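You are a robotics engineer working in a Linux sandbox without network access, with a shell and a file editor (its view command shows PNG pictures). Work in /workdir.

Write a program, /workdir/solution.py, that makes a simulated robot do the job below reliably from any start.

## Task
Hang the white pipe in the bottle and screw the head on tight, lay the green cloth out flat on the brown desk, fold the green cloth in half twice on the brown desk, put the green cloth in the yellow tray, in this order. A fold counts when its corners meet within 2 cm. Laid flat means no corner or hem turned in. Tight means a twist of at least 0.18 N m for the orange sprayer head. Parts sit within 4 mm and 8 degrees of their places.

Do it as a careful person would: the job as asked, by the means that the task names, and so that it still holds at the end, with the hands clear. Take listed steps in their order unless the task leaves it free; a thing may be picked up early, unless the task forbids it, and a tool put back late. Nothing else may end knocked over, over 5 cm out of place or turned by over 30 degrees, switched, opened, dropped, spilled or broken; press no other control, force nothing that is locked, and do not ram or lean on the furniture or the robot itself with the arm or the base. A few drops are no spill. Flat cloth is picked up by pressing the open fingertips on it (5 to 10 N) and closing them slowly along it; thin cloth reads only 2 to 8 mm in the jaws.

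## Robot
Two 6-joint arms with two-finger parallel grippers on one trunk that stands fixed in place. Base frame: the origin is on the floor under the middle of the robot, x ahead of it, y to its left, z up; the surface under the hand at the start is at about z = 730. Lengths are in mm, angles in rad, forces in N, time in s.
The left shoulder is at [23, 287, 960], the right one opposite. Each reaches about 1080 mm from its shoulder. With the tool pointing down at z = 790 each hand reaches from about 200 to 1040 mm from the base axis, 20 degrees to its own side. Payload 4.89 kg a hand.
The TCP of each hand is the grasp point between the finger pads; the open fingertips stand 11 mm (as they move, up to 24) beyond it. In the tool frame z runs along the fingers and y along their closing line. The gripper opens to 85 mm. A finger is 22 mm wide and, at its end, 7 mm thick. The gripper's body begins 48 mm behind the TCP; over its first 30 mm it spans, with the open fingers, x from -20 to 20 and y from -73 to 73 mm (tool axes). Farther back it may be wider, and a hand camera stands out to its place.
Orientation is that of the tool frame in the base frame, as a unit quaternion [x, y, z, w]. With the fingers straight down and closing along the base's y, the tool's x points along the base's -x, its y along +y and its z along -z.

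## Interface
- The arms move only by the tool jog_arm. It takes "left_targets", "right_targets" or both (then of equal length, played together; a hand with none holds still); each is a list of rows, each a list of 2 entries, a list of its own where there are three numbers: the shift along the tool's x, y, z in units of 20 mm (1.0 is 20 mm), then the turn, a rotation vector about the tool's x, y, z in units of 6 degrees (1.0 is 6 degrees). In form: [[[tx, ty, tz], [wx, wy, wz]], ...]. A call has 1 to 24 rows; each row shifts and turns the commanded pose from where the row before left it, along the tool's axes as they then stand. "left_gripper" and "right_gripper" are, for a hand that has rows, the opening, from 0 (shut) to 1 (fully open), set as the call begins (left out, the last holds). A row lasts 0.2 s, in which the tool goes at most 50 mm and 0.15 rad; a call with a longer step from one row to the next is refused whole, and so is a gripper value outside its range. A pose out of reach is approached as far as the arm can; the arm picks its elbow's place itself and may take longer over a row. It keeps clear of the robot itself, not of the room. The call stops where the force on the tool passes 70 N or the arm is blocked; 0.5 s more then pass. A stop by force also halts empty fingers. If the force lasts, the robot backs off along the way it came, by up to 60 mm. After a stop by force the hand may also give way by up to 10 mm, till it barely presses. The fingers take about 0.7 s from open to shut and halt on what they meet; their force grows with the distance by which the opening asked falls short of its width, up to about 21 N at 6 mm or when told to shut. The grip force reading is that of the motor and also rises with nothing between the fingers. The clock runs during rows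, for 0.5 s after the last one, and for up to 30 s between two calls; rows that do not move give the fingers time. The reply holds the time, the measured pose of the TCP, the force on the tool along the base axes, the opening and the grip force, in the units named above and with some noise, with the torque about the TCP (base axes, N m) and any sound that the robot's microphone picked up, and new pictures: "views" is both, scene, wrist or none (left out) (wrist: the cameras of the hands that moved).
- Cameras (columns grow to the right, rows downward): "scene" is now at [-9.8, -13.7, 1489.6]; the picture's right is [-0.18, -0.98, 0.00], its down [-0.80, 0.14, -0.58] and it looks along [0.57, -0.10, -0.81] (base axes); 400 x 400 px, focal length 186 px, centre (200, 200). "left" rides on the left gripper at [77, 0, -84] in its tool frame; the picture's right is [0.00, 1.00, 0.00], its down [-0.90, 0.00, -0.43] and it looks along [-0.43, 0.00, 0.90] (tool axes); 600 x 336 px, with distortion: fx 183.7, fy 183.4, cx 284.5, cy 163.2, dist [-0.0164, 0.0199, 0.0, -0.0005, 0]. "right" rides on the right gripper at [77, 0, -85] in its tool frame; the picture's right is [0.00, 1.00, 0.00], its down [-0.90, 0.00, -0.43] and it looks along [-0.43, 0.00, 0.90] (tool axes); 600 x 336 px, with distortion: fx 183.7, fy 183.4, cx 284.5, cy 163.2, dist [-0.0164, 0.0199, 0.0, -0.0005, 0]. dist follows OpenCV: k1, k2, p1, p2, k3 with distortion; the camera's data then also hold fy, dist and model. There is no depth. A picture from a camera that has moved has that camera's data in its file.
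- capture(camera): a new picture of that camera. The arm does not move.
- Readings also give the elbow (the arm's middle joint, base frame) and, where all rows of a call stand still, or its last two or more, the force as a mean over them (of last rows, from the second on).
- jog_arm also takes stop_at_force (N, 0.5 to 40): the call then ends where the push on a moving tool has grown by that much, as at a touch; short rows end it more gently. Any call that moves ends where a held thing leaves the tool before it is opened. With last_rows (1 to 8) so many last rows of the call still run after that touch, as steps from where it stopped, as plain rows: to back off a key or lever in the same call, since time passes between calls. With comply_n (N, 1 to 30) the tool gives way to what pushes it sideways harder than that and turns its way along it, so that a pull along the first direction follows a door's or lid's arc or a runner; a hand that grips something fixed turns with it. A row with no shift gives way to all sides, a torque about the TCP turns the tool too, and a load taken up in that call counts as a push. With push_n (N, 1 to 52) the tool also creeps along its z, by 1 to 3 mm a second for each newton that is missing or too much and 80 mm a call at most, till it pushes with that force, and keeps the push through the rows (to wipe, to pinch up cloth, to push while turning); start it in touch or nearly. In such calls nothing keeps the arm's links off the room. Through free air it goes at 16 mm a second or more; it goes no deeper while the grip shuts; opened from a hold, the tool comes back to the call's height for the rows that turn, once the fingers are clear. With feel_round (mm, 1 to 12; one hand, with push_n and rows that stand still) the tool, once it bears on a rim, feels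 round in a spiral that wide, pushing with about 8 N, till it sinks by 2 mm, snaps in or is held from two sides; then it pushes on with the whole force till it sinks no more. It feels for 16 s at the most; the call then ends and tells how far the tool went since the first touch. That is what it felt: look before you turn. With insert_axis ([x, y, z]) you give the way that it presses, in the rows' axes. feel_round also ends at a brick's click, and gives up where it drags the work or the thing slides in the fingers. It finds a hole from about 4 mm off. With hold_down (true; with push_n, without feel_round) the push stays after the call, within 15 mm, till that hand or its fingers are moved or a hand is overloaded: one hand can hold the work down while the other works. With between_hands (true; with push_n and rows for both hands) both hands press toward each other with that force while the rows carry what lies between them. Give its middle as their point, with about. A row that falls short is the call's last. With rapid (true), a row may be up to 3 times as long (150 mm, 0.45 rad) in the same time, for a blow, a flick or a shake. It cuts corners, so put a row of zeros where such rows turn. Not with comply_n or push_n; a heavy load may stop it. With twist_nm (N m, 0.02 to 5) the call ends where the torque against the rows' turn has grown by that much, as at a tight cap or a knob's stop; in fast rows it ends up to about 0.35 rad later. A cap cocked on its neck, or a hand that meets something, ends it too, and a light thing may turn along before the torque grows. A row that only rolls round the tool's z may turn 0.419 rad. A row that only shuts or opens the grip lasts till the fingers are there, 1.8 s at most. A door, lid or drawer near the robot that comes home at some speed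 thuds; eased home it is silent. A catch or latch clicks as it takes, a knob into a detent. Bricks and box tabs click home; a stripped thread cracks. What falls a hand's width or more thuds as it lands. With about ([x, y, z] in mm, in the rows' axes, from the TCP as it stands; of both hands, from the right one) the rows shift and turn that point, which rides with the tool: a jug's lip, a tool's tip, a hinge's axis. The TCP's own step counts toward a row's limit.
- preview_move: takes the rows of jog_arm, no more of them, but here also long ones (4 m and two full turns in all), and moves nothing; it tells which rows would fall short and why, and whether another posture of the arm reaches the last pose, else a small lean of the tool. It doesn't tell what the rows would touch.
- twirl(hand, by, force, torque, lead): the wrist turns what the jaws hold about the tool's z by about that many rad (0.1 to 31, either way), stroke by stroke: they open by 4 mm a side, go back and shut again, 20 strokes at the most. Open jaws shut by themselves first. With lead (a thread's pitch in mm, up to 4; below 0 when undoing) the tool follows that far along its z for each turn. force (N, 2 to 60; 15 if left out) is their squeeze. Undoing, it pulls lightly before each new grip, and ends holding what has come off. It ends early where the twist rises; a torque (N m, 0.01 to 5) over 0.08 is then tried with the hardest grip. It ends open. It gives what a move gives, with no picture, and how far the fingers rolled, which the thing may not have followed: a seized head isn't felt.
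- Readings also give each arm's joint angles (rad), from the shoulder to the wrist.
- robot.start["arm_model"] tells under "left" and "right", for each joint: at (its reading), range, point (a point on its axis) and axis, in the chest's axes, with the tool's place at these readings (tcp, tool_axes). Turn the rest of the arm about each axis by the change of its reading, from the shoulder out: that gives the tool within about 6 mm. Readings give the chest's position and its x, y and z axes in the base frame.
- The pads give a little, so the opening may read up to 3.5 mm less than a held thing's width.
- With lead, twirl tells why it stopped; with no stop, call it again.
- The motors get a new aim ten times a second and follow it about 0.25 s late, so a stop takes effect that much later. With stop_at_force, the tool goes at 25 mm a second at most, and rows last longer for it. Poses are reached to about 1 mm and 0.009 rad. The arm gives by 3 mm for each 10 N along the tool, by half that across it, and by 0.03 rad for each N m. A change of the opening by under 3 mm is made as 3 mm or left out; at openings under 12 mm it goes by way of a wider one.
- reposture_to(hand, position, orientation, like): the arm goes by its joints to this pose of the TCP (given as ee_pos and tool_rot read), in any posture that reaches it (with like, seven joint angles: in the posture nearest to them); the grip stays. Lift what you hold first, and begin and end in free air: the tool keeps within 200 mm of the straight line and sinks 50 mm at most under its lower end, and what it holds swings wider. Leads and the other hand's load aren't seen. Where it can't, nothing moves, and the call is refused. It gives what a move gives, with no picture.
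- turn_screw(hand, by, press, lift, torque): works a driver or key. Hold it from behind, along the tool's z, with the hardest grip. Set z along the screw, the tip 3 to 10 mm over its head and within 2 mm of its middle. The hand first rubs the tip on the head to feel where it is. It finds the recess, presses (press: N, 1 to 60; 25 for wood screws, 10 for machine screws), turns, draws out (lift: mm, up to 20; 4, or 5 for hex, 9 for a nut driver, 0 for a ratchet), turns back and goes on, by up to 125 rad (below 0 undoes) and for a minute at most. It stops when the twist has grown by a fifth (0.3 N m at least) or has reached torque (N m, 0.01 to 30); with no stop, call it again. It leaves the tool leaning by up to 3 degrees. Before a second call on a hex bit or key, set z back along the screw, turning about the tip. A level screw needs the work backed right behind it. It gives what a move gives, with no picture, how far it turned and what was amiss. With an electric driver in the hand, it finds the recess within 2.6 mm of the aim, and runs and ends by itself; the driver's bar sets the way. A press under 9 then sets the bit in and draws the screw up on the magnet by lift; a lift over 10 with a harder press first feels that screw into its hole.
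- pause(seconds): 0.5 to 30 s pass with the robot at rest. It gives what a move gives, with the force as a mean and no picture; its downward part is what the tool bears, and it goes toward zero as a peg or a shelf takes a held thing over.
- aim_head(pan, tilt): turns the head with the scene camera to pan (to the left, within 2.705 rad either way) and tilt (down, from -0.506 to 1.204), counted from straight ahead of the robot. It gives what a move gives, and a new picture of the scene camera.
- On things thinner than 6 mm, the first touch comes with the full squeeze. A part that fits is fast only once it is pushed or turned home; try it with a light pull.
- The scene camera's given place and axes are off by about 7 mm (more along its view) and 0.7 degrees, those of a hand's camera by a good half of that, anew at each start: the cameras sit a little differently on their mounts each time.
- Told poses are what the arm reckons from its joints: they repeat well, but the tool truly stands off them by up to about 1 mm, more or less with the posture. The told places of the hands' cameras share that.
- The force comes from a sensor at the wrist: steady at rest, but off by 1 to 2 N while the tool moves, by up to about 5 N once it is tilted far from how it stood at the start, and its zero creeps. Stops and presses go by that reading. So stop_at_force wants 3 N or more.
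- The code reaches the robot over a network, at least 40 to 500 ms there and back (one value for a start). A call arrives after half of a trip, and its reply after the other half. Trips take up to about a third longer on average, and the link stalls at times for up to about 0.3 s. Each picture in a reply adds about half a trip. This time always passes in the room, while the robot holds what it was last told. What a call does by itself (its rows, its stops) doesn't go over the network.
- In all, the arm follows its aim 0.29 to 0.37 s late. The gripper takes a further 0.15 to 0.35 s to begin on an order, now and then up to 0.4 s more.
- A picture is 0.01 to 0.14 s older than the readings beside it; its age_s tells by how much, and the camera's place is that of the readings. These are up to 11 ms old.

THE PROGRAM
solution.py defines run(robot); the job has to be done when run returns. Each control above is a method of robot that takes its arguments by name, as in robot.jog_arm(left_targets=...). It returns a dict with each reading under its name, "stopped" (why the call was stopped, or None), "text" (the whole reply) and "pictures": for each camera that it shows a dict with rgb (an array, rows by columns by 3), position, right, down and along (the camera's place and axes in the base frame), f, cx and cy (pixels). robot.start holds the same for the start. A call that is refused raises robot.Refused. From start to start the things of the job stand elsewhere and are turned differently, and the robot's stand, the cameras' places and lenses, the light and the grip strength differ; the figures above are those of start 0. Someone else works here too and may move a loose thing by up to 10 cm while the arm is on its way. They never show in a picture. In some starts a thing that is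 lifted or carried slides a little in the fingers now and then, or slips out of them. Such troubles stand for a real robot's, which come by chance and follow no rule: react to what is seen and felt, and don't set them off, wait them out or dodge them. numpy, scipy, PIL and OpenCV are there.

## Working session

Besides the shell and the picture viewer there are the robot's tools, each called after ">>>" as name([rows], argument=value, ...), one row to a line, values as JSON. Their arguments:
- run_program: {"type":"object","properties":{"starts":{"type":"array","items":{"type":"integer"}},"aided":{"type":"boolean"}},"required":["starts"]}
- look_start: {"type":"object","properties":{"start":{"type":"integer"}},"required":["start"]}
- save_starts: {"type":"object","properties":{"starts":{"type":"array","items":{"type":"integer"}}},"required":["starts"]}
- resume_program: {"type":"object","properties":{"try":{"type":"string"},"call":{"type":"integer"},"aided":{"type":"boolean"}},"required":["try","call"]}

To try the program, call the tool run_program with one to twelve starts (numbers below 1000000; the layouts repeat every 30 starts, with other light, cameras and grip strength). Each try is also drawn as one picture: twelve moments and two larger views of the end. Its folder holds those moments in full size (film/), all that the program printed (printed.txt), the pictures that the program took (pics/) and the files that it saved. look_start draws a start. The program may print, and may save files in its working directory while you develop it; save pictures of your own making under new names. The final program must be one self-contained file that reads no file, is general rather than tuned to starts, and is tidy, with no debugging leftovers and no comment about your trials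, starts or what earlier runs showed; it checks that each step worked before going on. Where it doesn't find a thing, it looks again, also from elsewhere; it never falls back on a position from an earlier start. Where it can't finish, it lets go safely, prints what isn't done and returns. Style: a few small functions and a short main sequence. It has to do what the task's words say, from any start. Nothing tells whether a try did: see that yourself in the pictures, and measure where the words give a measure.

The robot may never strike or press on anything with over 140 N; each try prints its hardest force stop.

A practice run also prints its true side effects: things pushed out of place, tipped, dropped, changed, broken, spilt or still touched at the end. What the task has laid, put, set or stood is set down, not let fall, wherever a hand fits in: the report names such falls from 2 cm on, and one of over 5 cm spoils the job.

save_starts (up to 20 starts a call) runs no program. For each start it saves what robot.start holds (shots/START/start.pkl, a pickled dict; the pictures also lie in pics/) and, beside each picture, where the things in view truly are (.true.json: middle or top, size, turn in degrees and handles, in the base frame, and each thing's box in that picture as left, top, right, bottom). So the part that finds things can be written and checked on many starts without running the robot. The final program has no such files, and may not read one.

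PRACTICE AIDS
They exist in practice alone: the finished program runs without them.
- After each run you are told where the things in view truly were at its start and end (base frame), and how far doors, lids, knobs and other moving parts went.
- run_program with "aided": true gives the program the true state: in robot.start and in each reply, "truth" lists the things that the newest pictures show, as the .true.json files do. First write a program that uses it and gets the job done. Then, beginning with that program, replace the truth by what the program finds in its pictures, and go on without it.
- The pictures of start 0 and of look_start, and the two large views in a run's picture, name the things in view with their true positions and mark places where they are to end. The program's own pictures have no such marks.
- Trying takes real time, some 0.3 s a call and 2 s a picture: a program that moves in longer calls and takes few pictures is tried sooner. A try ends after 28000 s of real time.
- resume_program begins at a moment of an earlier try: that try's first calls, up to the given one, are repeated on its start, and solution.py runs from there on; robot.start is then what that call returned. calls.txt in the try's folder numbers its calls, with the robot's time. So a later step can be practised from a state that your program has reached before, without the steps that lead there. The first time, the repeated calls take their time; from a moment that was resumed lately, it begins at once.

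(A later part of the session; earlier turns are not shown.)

View /workdir/tmp/m.png

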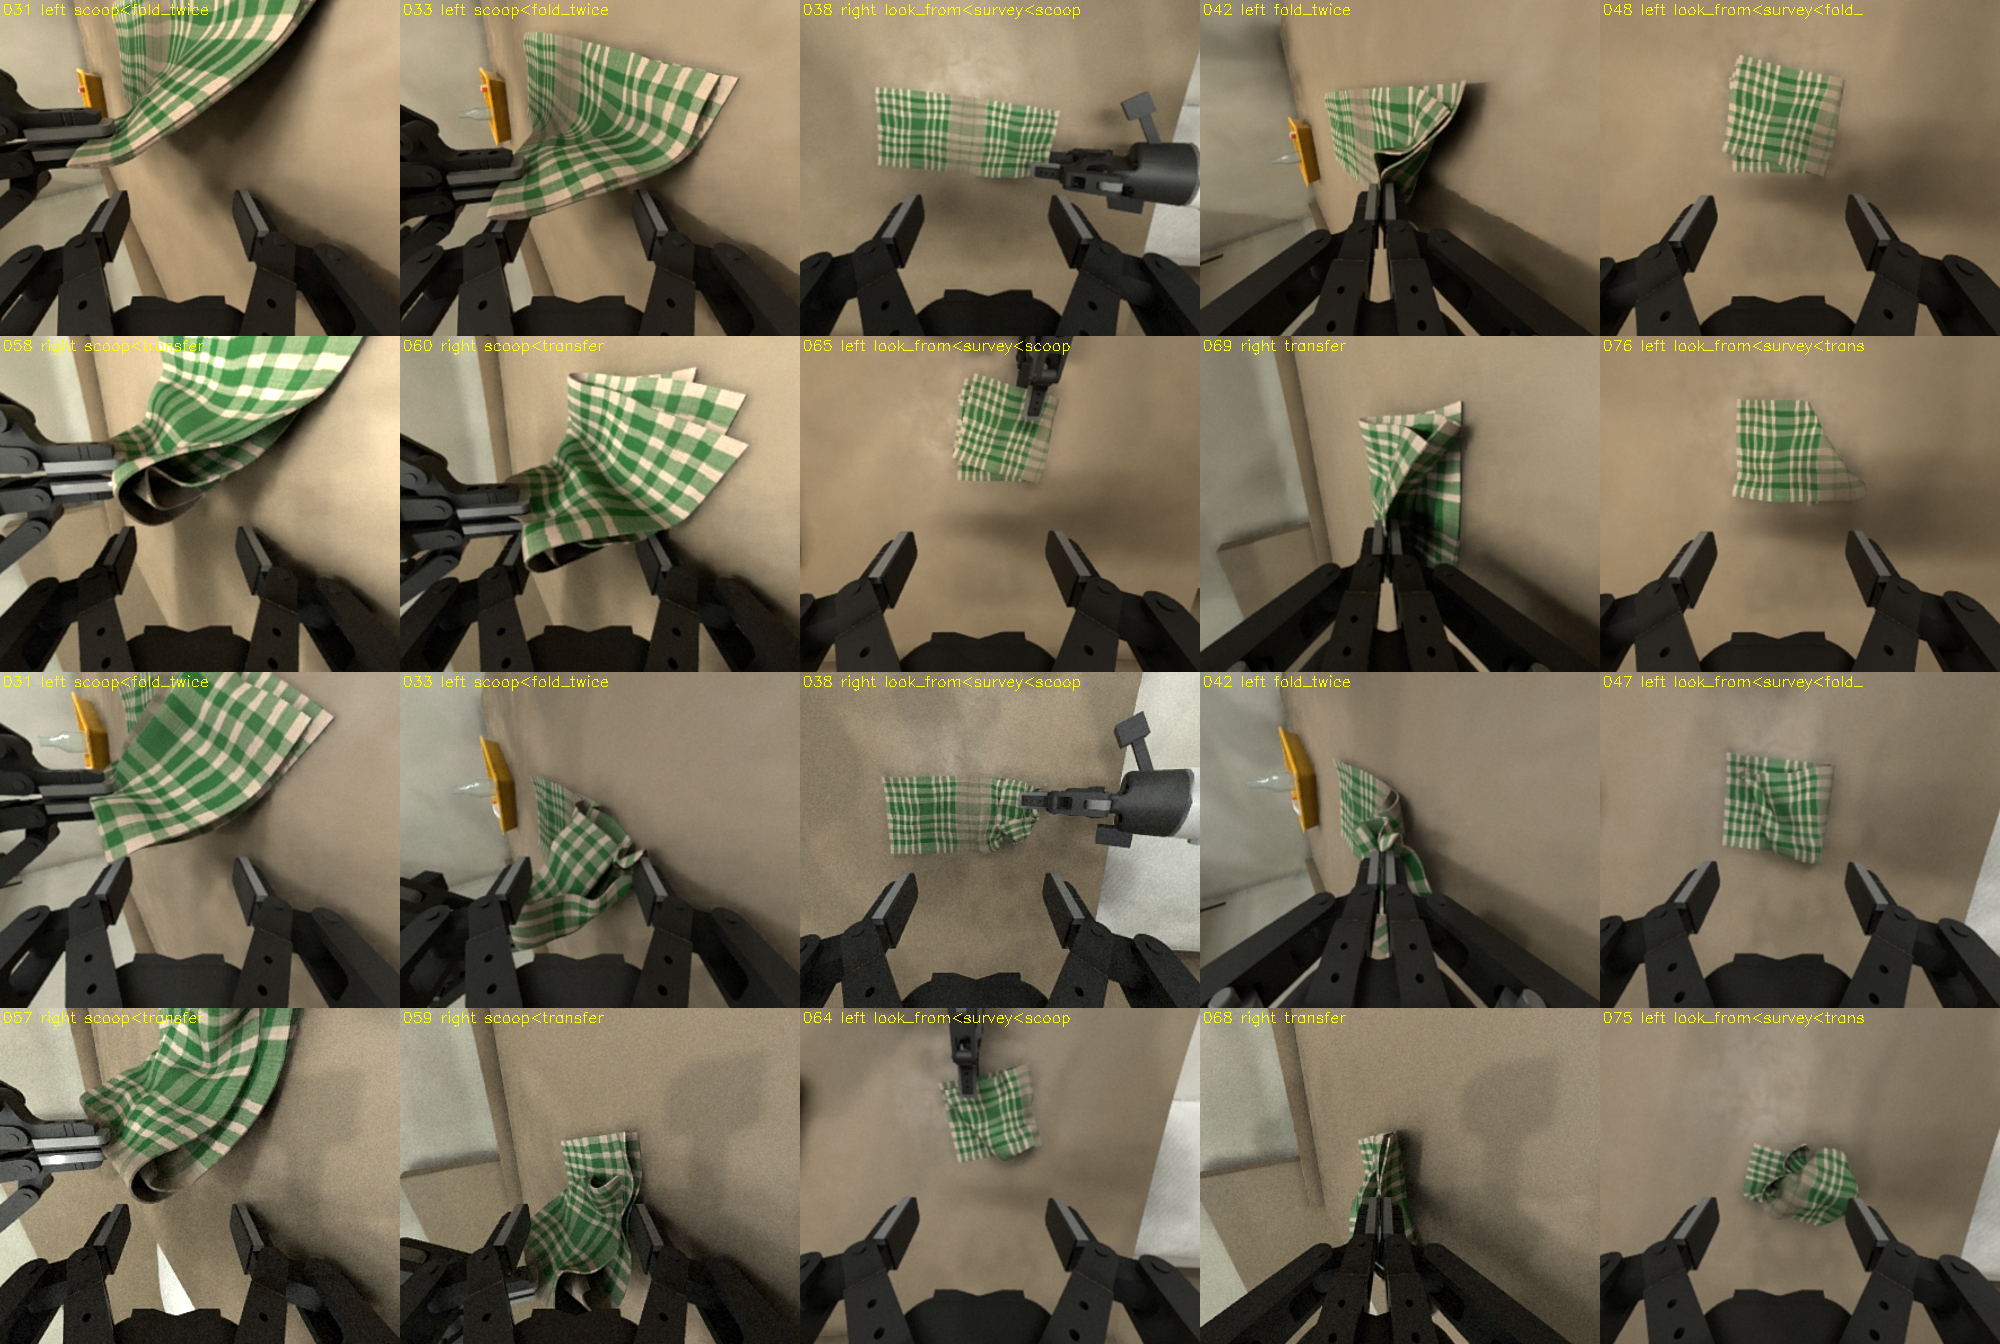

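```bash
cd /workdir; ls; ls dev; cat dev/core.py
```

```text
__pycache__
dev
pics
runs
shots
solution.py
start0
tmp
arc.py
base.py
chain.py
cl.py
cloth.py
cloth_old.py
core.py
dbg.py
e1.py
e10.py
e11.py
e12.py
e13.py
e14.py
e15.py
e16.py
e17.py
e18.py
e19.py
e2.py
e20.py
e21.py
e22.py
e23.py
e24.py
e25.py
e26.py
e27.py
e28.py
e3.py
e4.py
e5.py
e6.py
e7.py
e8.py
e9.py
ends.py
flat.py
kin_test.py
last.sh
lg.sh
mix.py
mk.sh
mont.py
ortho.py
pics.sh
pre.py
see.py
seq.py
sheet.py
sq.sh
t_c.py
t_cal.py
t_cal2.py
t_cal3.py
t_first.py
t_flat.py
t_g.py
t_p.py
tlib.py
top.py
zc.py
from collections import namedtuple
from itertools import combinations

import cv2
import numpy as np
from scipy import ndimage
from scipy.optimize import least_squares
from scipy.spatial.transform import Rotation as Rot

UP = np.array([0.0, 0.0, 1.0])
HANDS = ("left", "right")
SIDE = {"left": 1, "right": -1}
STILL = [[0, 0, 0], [0, 0, 0]]
CAMERA_AT = np.array([77.0, 0.0, -84.5])
CAMERA_PITCH = 0.444


class Trouble(Exception):
    """A step that could not be done."""


def unit(v):
    v = np.asarray(v, float)
    return v / max(np.linalg.norm(v), 1e-9)


def dist(a, b):
    return float(np.linalg.norm(np.subtract(a, b)))


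def way(angle):
    return np.array([np.cos(angle), np.sin(angle), 0.0])


def bearing(v):
    return float(np.arctan2(v[1], v[0]))


def normal(direction):
    return np.cross(UP, direction)


def wrap(angle):
    return (angle + np.pi) % (2 * np.pi) - np.pi


def at(p, z):
    return np.array([p[0], p[1], z], float)


def turn(rotvec):
    return Rot.from_rotvec(rotvec).as_matrix()


def tool_down(heading, lean=(0, 0, 0)):
    """Fingers down, camera side towards `heading`; the wrist then leans over by the level vector `lean` (rad)."""
    return turn(np.cross(UP, lean)) @ np.column_stack([way(heading), -way(heading + np.pi / 2), -UP])


def heading_and_lean(R):
    """The inverse of tool_down."""
    back = -R[:, 2]
    lean = unit(back * [1, 1, 0]) * np.arccos(np.clip(back[2], -1, 1))
    return bearing(turn(-np.cross(UP, lean)) @ R[:, 0]), lean


def posture(hand, p, R):
    """For a tool pose: the arm's stretch, its last two joint angles, and the wrist's and forearm's ends."""
    base = np.array([60.0, 420.0 * SIDE[hand], 960.0])
    wrist = p - 242 * R[:, 2]
    w = wrist - base
    swing = bearing(w) + SIDE[hand] * np.arcsin(min(134 / np.hypot(w[0], w[1]), 1))
    across = way(swing + np.pi / 2)
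    link = unit(np.cross(R[:, 2], across))
    forearm = wrist - 100 * link + 127 * SIDE[hand] * across
    roll = np.arctan2(np.cross(-link, R[:, 0]) @ R[:, 2], -link @ R[:, 0])
    return dist(forearm, base), np.arccos(np.clip(R[:, 2] @ across, -1, 1)), roll, wrist, forearm


def reachable(hand, p, R):
    stretch, bend, roll, _, _ = posture(hand, p, R)
    return 230 < stretch < 800 and 0.3 < bend < np.pi - 0.3 and abs(roll) < 2.9


def glide(hand, start, end, n):
    """n poses from start to end, rolling the way that keeps the wrist inside its range."""
    (p0, R0), (p1, R1) = start, end
    (h0, lean0), (h1, lean1) = heading_and_lean(R0), heading_and_lean(R1)
    roll = posture(hand, p0, R0)[2] - posture(hand, p1, R1)[2]
    h1 = h0 + roll + wrap(h1 - h0 - roll)
    return [(p0 + (p1 - p0) * s, tool_down(h0 + (h1 - h0) * s, lean0 + (lean1 - lean0) * s))
            for s in np.arange(1, n + 1) / n]


def to_rows(start, poses):
    rows = []
    for (p0, R0), (p1, R1) in zip([start] + poses, poses):
        rows.append([(R0.T @ (p1 - p0) / 20).tolist(),
                     (Rot.from_matrix(R0.T @ R1).as_rotvec(degrees=True) / 6).tolist()])
    return rows


class Rig:
    """The robot with its newest readings, moved by poses in the base frame."""

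    def __init__(self, robot):
        self.robot = robot
        self.now = robot.start
        self.camera_shift = {hand: np.zeros(3) for hand in HANDS}

    def pose(self, hand):
        return np.array(self.now[hand + "_ee_pos"]), Rot.from_quat(self.now[hand + "_tool_rot"]).as_matrix()

    def width(self, hand):
        return self.now[hand + "_width"]

    def force(self, hand):
        return np.array(self.now[hand + "_ft_force"])

    def jog(self, rows, grip=None, **options):
        """Plays {hand: rows}; tells whether they ran to their end."""
        for hand, mm in (grip or {}).items():
            options[hand + "_gripper"] = float(np.clip(mm / 85, 0, 1))
        for first in range(0, len(next(iter(rows.values()))), 24):
            targets = {hand + "_targets": r[first:first + 24] for hand, r in rows.items()}
            self.now = self.robot.jog_arm(**targets, **options)
            if self.now["stopped"]:
                return False
        return True

    def travel(self, routes, step=40, grip=None, **options):
        """Moves the hands together through {hand: [(position, rotation or None), ...]}."""
        poses = {hand: [self.pose(hand)] for hand in routes}
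        for goals in zip(*routes.values()):
            legs, n = {}, 1
            for hand, (p, R) in zip(routes, goals):
                start = poses[hand][-1]
                legs[hand] = start, (np.asarray(p, float), start[1] if R is None else R)
                probe = np.array(to_rows(start, glide(hand, *legs[hand], 12)))
                shift, spin = 12 * np.linalg.norm(probe, axis=2).max(axis=0)
                n = max(n, int(np.ceil(max(shift * 20 / step, spin / 1.35))))
            for hand in routes:
                poses[hand] += glide(hand, *legs[hand], n)
        return self.jog({hand: to_rows(p[0], p[1:]) for hand, p in poses.items()}, grip, **options)

    def go(self, hand, p, R=None, grip=None, **options):
        return self.travel({hand: [(p, R)]}, grip=None if grip is None else {hand: grip}, **options)

    def shift(self, hand, by, **options):
        return self.go(hand, self.pose(hand)[0] + by, **options)

    def settle(self, hand, p, R, grip=None):
        """Goes to a pose and takes out what is left of the error."""
        self.go(hand, p, R, grip)
        self.go(hand, p, R)

    def grip(self, hand, mm, rows=1, **options):
        self.jog({hand: [STILL] * rows}, {hand: mm}, **options)
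        return self.width(hand)

    def look(self, hand):
        p, R = self.pose(hand)
        view = View(self.robot.capture(camera=hand)["pictures"][hand], R @ self.camera_shift[hand])
        for part in gripper_parts(self.width(hand)):
            view.hide(p + part @ R.T)
        return view

    def look_from(self, hand, eye, heading, pitch=0.0, grip=None):
        self.go(hand, *camera_pose(eye, heading, pitch), grip=grip)
        return self.look(hand)


def gripper_parts(opening):
    """Corner points of both fingers and the palm (tool frame)."""
    y, tip = opening / 2, 25 - 14 * (opening / 85) ** 3
    finger = np.array([[x, a, z] for x in (-14, 14) for a, z in
                       ((y - 2, tip), (y + 11, tip), (y + 40, tip - 52), (80, -62), (y - 4, -45))])
    return finger, finger * [1, -1, 1], lattice([-38, 38], [-45, 45], [-55, -70])


def camera_pose(eye, heading, pitch=0.0):
    """The tool pose that puts its camera at `eye`, looking `pitch` away from straight down."""
    R = tool_down(heading, way(heading) * (pitch - CAMERA_PITCH))
    return np.asarray(eye, float) - R @ CAMERA_AT, R


class View:
    """A picture and the geometry of its camera."""

    def __init__(self, picture, shift=0.0):
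        self.rgb = np.asarray(picture["rgb"])
        self.eye = np.array(picture["position"], float) + shift
        self.axes = np.array([picture["right"], picture["down"], picture["along"]], float)
        f = picture["f"]
        self.K = np.array([[f, 0, picture["cx"]], [0, picture.get("fy", f), picture["cy"]], [0, 0, 1]])
        self.lens = np.array(picture.get("dist", np.zeros(5)), float)
        self.clear = np.ones(self.rgb.shape[:2], np.float32)

    def pixels(self, points):
        c = (np.asarray(points, float) - self.eye) @ self.axes.T
        depth = np.maximum(c[..., 2], 1e-3)
        x, y = c[..., 0] / depth, c[..., 1] / depth
        k1, k2, p1, p2, k3 = self.lens
        r2 = np.minimum(x * x + y * y, 5.0)
        gain = 1 + r2 * (k1 + r2 * (k2 + r2 * k3))
        x, y = x * gain + 2 * p1 * x * y + p2 * (r2 + 2 * x * x), y * gain + p1 * (r2 + 2 * y * y) + 2 * p2 * x * y
        return np.stack([self.K[0, 0] * x + self.K[0, 2], self.K[1, 1] * y + self.K[1, 2]], -1)

    def hide(self, points):
        cv2.fillConvexPoly(self.clear, cv2.convexHull(self.pixels(points).astype(np.int32)), 0)

    def rays(self, pixels):
        xy = cv2.undistortPoints(np.asarray(pixels, float).reshape(-1, 1, 2), self.K, self.lens)[:, 0]
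        return np.column_stack([xy, np.ones(len(xy))]) @ self.axes

    def on_plane(self, pixels, z):
        rays = self.rays(pixels)
        return self.eye + rays * ((z - self.eye[2]) / rays[:, 2])[:, None]

    def sample(self, points, image=None):
        uv = np.clip(self.pixels(points), -1e4, 1e4).astype(np.float32)
        return cv2.remap(self.rgb if image is None else image, uv[..., 0], uv[..., 1], cv2.INTER_LINEAR)
```

```bash
cd /workdir/dev; cat see.py cloth.py
```

```text
# ---- Seeing

DESK = 730.0


def smooth(image, sigma):
    return cv2.GaussianBlur(np.asarray(image, np.float32), (0, 0), sigma)


def disc(radius):
    return cv2.getStructuringElement(cv2.MORPH_ELLIPSE, (2 * radius + 1,) * 2)


def lattice(*axes):
    return np.stack(np.meshgrid(*axes, indexing="ij"), -1).reshape(-1, len(axes))


def climb(score, start, steps, rounds=4):
    """The parameters near `start` with the best score; `score` rates many rows of parameters at once."""
    best, steps = np.array(start, float), np.array(steps, float)
    for _ in range(rounds):
        trials = best + lattice(*[np.arange(-3, 4)] * len(best)) * steps
        scores = score(trials)
        best, steps = trials[np.argmax(scores)], steps / 2.5
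    return best, float(scores.max())


def finger_outline(margin):
    """Points along the edges of both open finger pads, `margin` outside them (tool frame)."""
    x, y, z = 11 + margin, 42.5 - margin, 7.5 + margin
    edges = [([x, 44, z], [x, 47.5, z]), ([9, y, z], [-9, y, z]), ([-x, y, 5], [-x, y, -19])]
    half = np.vstack([np.linspace(a, b, 10) for a, b in edges])
    return np.vstack([half, half * [1, -1, 1]])


def camera_error(view, p, R):
    """How far the camera sits off its told place (tool frame), from where the open fingers show."""
    light = np.log(smooth(view.rgb.mean(2), 0.6) + 8)

    def contrast(shifts, margin=0.7, cap=2.0):
        outer, inner = (view.sample(p + (finger_outline(m) - shifts[:, None]) @ R.T, light) for m in (margin, -margin))
        return np.minimum(outer - inner, cap).mean(1)

    trials = lattice(np.arange(-11, 12), np.arange(-11, 12), np.arange(-18, 19, 1.5))
    return climb(contrast, trials[np.argmax(contrast(trials, 1.2, 0.5))], [0.5, 0.5, 0.8])[0]


class Plan:
    """A level square of the room as a view shows it from above; rows run along x, columns along y."""

    def __init__(self, view, centre, half, z, pitch):
        self.origin, self.pitch = at(centre, z) - [half, half, 0], pitch
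        n = int(2 * half / pitch) + 1
        self.points = self.place(np.indices((n, n)).transpose(1, 2, 0))
        self.rgb = view.sample(self.points).astype(np.float32)
        self.seen = view.sample(self.points, view.clear) > 0.99

    def place(self, cells):
        cells = np.asarray(cells, float)
        return self.origin + np.concatenate([cells, 0 * cells[..., :1]], -1) * self.pitch

    def read(self, image, points):
        cells = (np.asarray(points)[..., :2] - self.origin[:2]) / self.pitch
        return ndimage.map_coordinates(image, np.moveaxis(cells, -1, 0), order=1, output=np.float32)


def placed(shape, poses):
    """The flat points of `shape` moved by each of the poses (x, y, angle)."""
    c, s = np.cos(poses[:, 2:3]), np.sin(poses[:, 2:3])
    u, v = np.transpose(shape)[:2]
    return np.stack([poses[:, :1] + c * u - s * v, poses[:, 1:2] + s * u + c * v], -1)


def likeness(samples, pattern):
    """The correlation of each row of samples with a pattern."""
    samples = samples - samples.mean(-1, keepdims=True)
    return samples @ unit(pattern - pattern.mean()) / (np.linalg.norm(samples, axis=-1) + 1e-6)


Corner = namedtuple("Corner", "fit place sides")
Box = namedtuple("Box", "middle ahead left depth width")


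class Cloth:
    """The cloth as one view shows it: the desk points it covers, and those of its own corners that lie open."""

    def __init__(self, view, around):
        self.plan = plan = Plan(view, around, 330, DESK + 2, 2.0)
        rgb = smooth(plan.rgb, 0.5) + 4
        green, blue = np.log(rgb[..., 1] / rgb[..., 0]), np.log(rgb[..., 2] / rgb[..., 0])
        plain = plan.seen & (green < np.median(green[plan.seen]))
        green, blue = green - np.median(green[plain]), blue - np.median(blue[plain])
        green = (green - 0.6 * np.maximum(smooth(blue, 1), 0)) * plan.seen
        strong = smooth(green, 1.5) > 0.15
        self.found = strong.sum() > 150
        if self.found:
            self.green = green / np.percentile(green[strong], 80)
            self.mask = self.outline()
            self.points = plan.place(np.argwhere(self.mask))
            self.middle = self.points.mean(0)
            self.hull = cv2.convexHull(self.points[:, :2].astype(np.float32))

    def outline(self):
        mask = cv2.morphologyEx((smooth(self.green, 0.7) > 0.3).astype(np.uint8), cv2.MORPH_CLOSE, disc(3))
        labels, n = ndimage.label(mask)
        weight = ndimage.sum(self.green > 0.6, labels, np.arange(1, n + 1))
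        near = np.unique(labels[ndimage.distance_transform_edt(labels != 1 + np.argmax(weight)) < 42])
        mask = np.isin(labels, [k for k in near if k and weight[k - 1] > 15]).astype(np.uint8)
        return cv2.morphologyEx(mask, cv2.MORPH_CLOSE, disc(36))

    def corner_fit(self, poses, mirror):
        """How well the plaid fits a corner at each pose, the angle being that of the short side."""
        inside = lattice(np.arange(2, 48, 3.0), np.arange(2, 50, 3.0))
        rim = np.array([p for a in range(-8, 45, 6) for b in (-5, -11) for p in ((a, b), (b, a))])
        u, v = inside.T
        plaid = 0.7 * np.cos(2 * np.pi * (u - 15.5) / 16.3) * (u > 6) - np.cos(2 * np.pi * (v - 1.5) / 13.5)
        cloth, desk = (self.plan.read(self.green, placed(s * [1, mirror], poses)) for s in (inside, rim))
        return likeness(cloth, plaid) - 2 * np.maximum(desk - 0.1, 0).mean(1)

    def corners(self):
        """The open corners, best first, each with the ways along its short and its long side."""
        found = []
        edge = max(cv2.findContours(self.mask, cv2.RETR_EXTERNAL, cv2.CHAIN_APPROX_NONE)[0], key=len)
        for point in self.plan.place(cv2.approxPolyDP(edge, 4, True)[:, 0, ::-1]):
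            near = self.points[np.linalg.norm(self.points - point, axis=1) < 35]
            if len(near) > 420:
                continue
            for mirror in (1, -1):
                angle = bearing(near.mean(0) - point) - mirror * np.pi / 4
                trials = [*point[:2], angle] + lattice(*[np.arange(-12, 13, 3)] * 2, np.arange(-0.5, 0.55, 0.125))
                start = trials[np.argmax(self.corner_fit(trials, mirror))]
                pose, fit = climb(lambda poses: self.corner_fit(poses, mirror), start, [0.8, 0.8, 0.03], 1)
                corner = Corner(fit, at(pose, DESK), (way(pose[2]), way(pose[2] + mirror * np.pi / 2)))
                if not self.surrounds(corner.place + 15 * corner.sides[0] - 25 * corner.sides[1]):
                    found.append(corner)
        found.sort(key=lambda corner: -corner.fit)
        return [c for k, c in enumerate(found) if c.fit > 0.3 and all(dist(c.place, b.place) > 35 for b in found[:k])]

    def surrounds(self, point):
        return cv2.pointPolygonTest(self.hull, (float(point[0]), float(point[1])), False) > 0

    def tip(self, direction):
        """The outermost point of the cloth in a direction, and the way from there into the cloth."""
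        reach = self.points @ direction
        tip = self.points[reach > reach.max() - 2].mean(0)
        return tip, unit(self.points[np.linalg.norm(self.points - tip, axis=1) < 45].mean(0) - tip)

    def box(self):
        """The smallest rectangle round the cloth."""
        centre, (depth, width), degrees = cv2.minAreaRect(self.hull)
        ahead = way(np.radians(degrees))
        if abs(ahead[0]) < abs(ahead[1]):
            ahead, depth, width = normal(ahead), width, depth
        ahead = ahead * np.sign(ahead[0])
        return Box(at(centre, DESK), ahead, normal(ahead), depth, width)

    def gaps(self):
        """How far the cloth stays from each corner of its box."""
        return [np.linalg.norm(self.points[:, :2] - p, axis=1).min() for p in cv2.boxPoints(cv2.minAreaRect(self.hull))]

    def area(self):
        return len(self.points) * self.plan.pitch ** 2


# ---- The cloth

SIDES = (276.0, 314.0)
TOUCH = DESK + 25
X, Y = way(0), way(np.pi / 2)
PARK = {"left": ([430, 480, 1100], tool_down(np.pi)), "right": ([430, -300, 1100], tool_down(np.pi))}


def across(direction, prefer=np.pi):
    """The tool rotation whose jaws close along a level direction."""
    heading = bearing(direction) + np.pi / 2
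    return tool_down(min((heading, heading + np.pi), key=lambda h: abs(wrap(h - prefer))))


def turned(R, was, becomes):
    return turn(UP * wrap(bearing(becomes) - bearing(was))) @ R


def survey(rig, around, height=420, hand="left"):
    return Cloth(rig.look_from(hand, at(around, DESK + height), np.pi, 0.25, grip=85), around)


def touch_down(rig, spots, opening):
    """Sets the fingertips on the cloth at {hand: (point, rotation)}."""
    rig.travel({h: [(at(rig.pose(h)[0], max(rig.pose(h)[0][2], 860)), None), (at(p, 860), R), (at(p, TOUCH + 22), R)]
                for h, (p, R) in spots.items()}, grip={h: opening for h in spots})
    for hand, (p, R) in spots.items():
        rig.go(hand, at(p, TOUCH - 12), R, step=4, stop_at_force=4)


def lift(rig, hands, height=90):
    rig.travel({h: [(rig.pose(h)[0] + height * UP, None)] for h in hands})


def drag(rig, spots, by):
    """Slides the cloth along the desk under the shut fingers."""
    touch_down(rig, spots, 0)
    rig.travel({h: [(rig.pose(h)[0] + by, None)] for h in spots}, step=12, push_n=4)
    lift(rig, spots)


def pinch(rig, hand, p, R, opening=42, press=7):
    """Pinches up the cloth; tells whether the hand holds it."""
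    touch_down(rig, {hand: (p, R)}, opening)
    rig.grip(hand, 0, 5, push_n=press)
    rig.go(hand, rig.pose(hand)[0] + 8 * UP, grip=0, step=4)
    return rig.width(hand) > 0.5


def let_go(rig, hands, opening=50):
    rig.jog({h: [STILL] * 2 for h in hands}, {h: opening for h in hands})
    lift(rig, hands)


def trail(rig, y, R):
    """Lets the cloth hang from the left hand and draws it out along the desk."""
    path = [(-150, 430), (-130, 380), (30, 275), (160, 140), (235, 40)]
    rig.travel({"left": [(at(rig.pose("left")[0], 900), None)] + [([510, y + s, TOUCH + z], R) for s, z in path]}, step=28)


def hold_up(rig, turns, middle, span):
    """Lifts the cloth with both hands to `middle` and pulls it taut along y, by `span` at most; tells the span."""
    (left, _), (right, _) = starts = [rig.pose(h) for h in HANDS]
    half, centre = min(dist(left, right), span) * 0.47, (left + right) / 2
    swing, routes = bearing(left - right), {}
    for hand, start in zip(HANDS, starts):
        routes[hand] = [(at(centre, 0.3 * centre[2] + 0.7 * middle[2]) + SIDE[hand] * half * way(swing), None)]
        for s, (p, R) in zip((1 / 3, 2 / 3, 1), glide(hand, (at(centre, middle[2]), start[1]), (middle, turns[hand]), 3)):
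            routes[hand].append((p + SIDE[hand] * half * way(swing + s * wrap(np.pi / 2 - swing)), R))
    rig.travel(routes, step=25)
    if not rig.travel({h: [(middle + SIDE[h] * span / 2 * Y, None)] for h in HANDS}, step=3, stop_at_force=3):
        span = dist(rig.pose("left")[0], rig.pose("right")[0]) - 6
        rig.travel({h: [(middle + SIDE[h] * span / 2 * Y, None)] for h in HANDS})
    return span


def swing_rows(length):
    return np.array([(-145, 0), (140, -50), (105, -105), (80, -110), (40, -30)]) * [min(1, length / 220 + 0.1), (length - 5) / 295]


def fling(rig, hands, direction, length):
    """Swings the hanging cloth down so that it lands stretched out behind the hands."""
    ends = {h: at(rig.pose(h)[0] + (swing_rows(length)[:, 0].sum() + 30) * direction, TOUCH + 4) for h in hands}
    rig.jog({h: [[(rig.pose(h)[1].T @ (s * direction + z * UP) / 20).tolist(), [0, 0, 0]] for s, z in swing_rows(length)] for h in hands},
            rapid=True)
    rig.travel({h: [(p - 8 * direction + 5 * UP, None), (p, None)] for h, p in ends.items()}, step=15)


def fling_both(rig, y, turns, span, length, ahead, end=None):
    end = end or (740 if ahead > 0 else 380)
    span = hold_up(rig, turns, np.array([end - ahead * (swing_rows(length)[:, 0].sum() + 30), y, TOUCH + length + 30]), span)
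    log('span', span)
    fling(rig, HANDS, ahead * X, length)
    return span


def hem_spot(cloth, corner, k, gap):
    """The place to pinch a corner's side k, `gap` from the corner, and how far the hem strays from that side."""
    along, inward = corner.sides[k], corner.sides[1 - k]
    offsets = cloth.points - corner.place
    stray = []
    for s in (gap - 18, gap, gap + 18):
        depth = offsets[abs(offsets @ along - s) < 4] @ inward
        stray.append(depth.min() if len(depth) else 99)
    return corner.place + gap * along + (np.clip(stray[1], -15, 15) + 15) * inward, np.abs(stray).max()


def open_edges(corners):
    """The pairs of corners that share a side, best first: (corner for the left hand, for the right, side)."""
    pairs = []
    for pair in combinations([c for c in corners if c.fit > 0.5], 2):
        a, b = sorted(pair, key=lambda c: -c.place[1])
        chord = b.place - a.place
        for k in (0, 1):
            straight = min(a.sides[k] @ unit(chord), -b.sides[k] @ unit(chord))
            if straight > 0.8 and -60 < np.linalg.norm(chord) - SIDES[k] < 20 and a.sides[1 - k] @ b.sides[1 - k] > 0:
                pairs.append((a.fit + b.fit + straight + 0.3 * abs(unit(chord)[1]), (a, b, k)))
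    return [pair for _, pair in sorted(pairs, key=lambda pair: -pair[0])]
```

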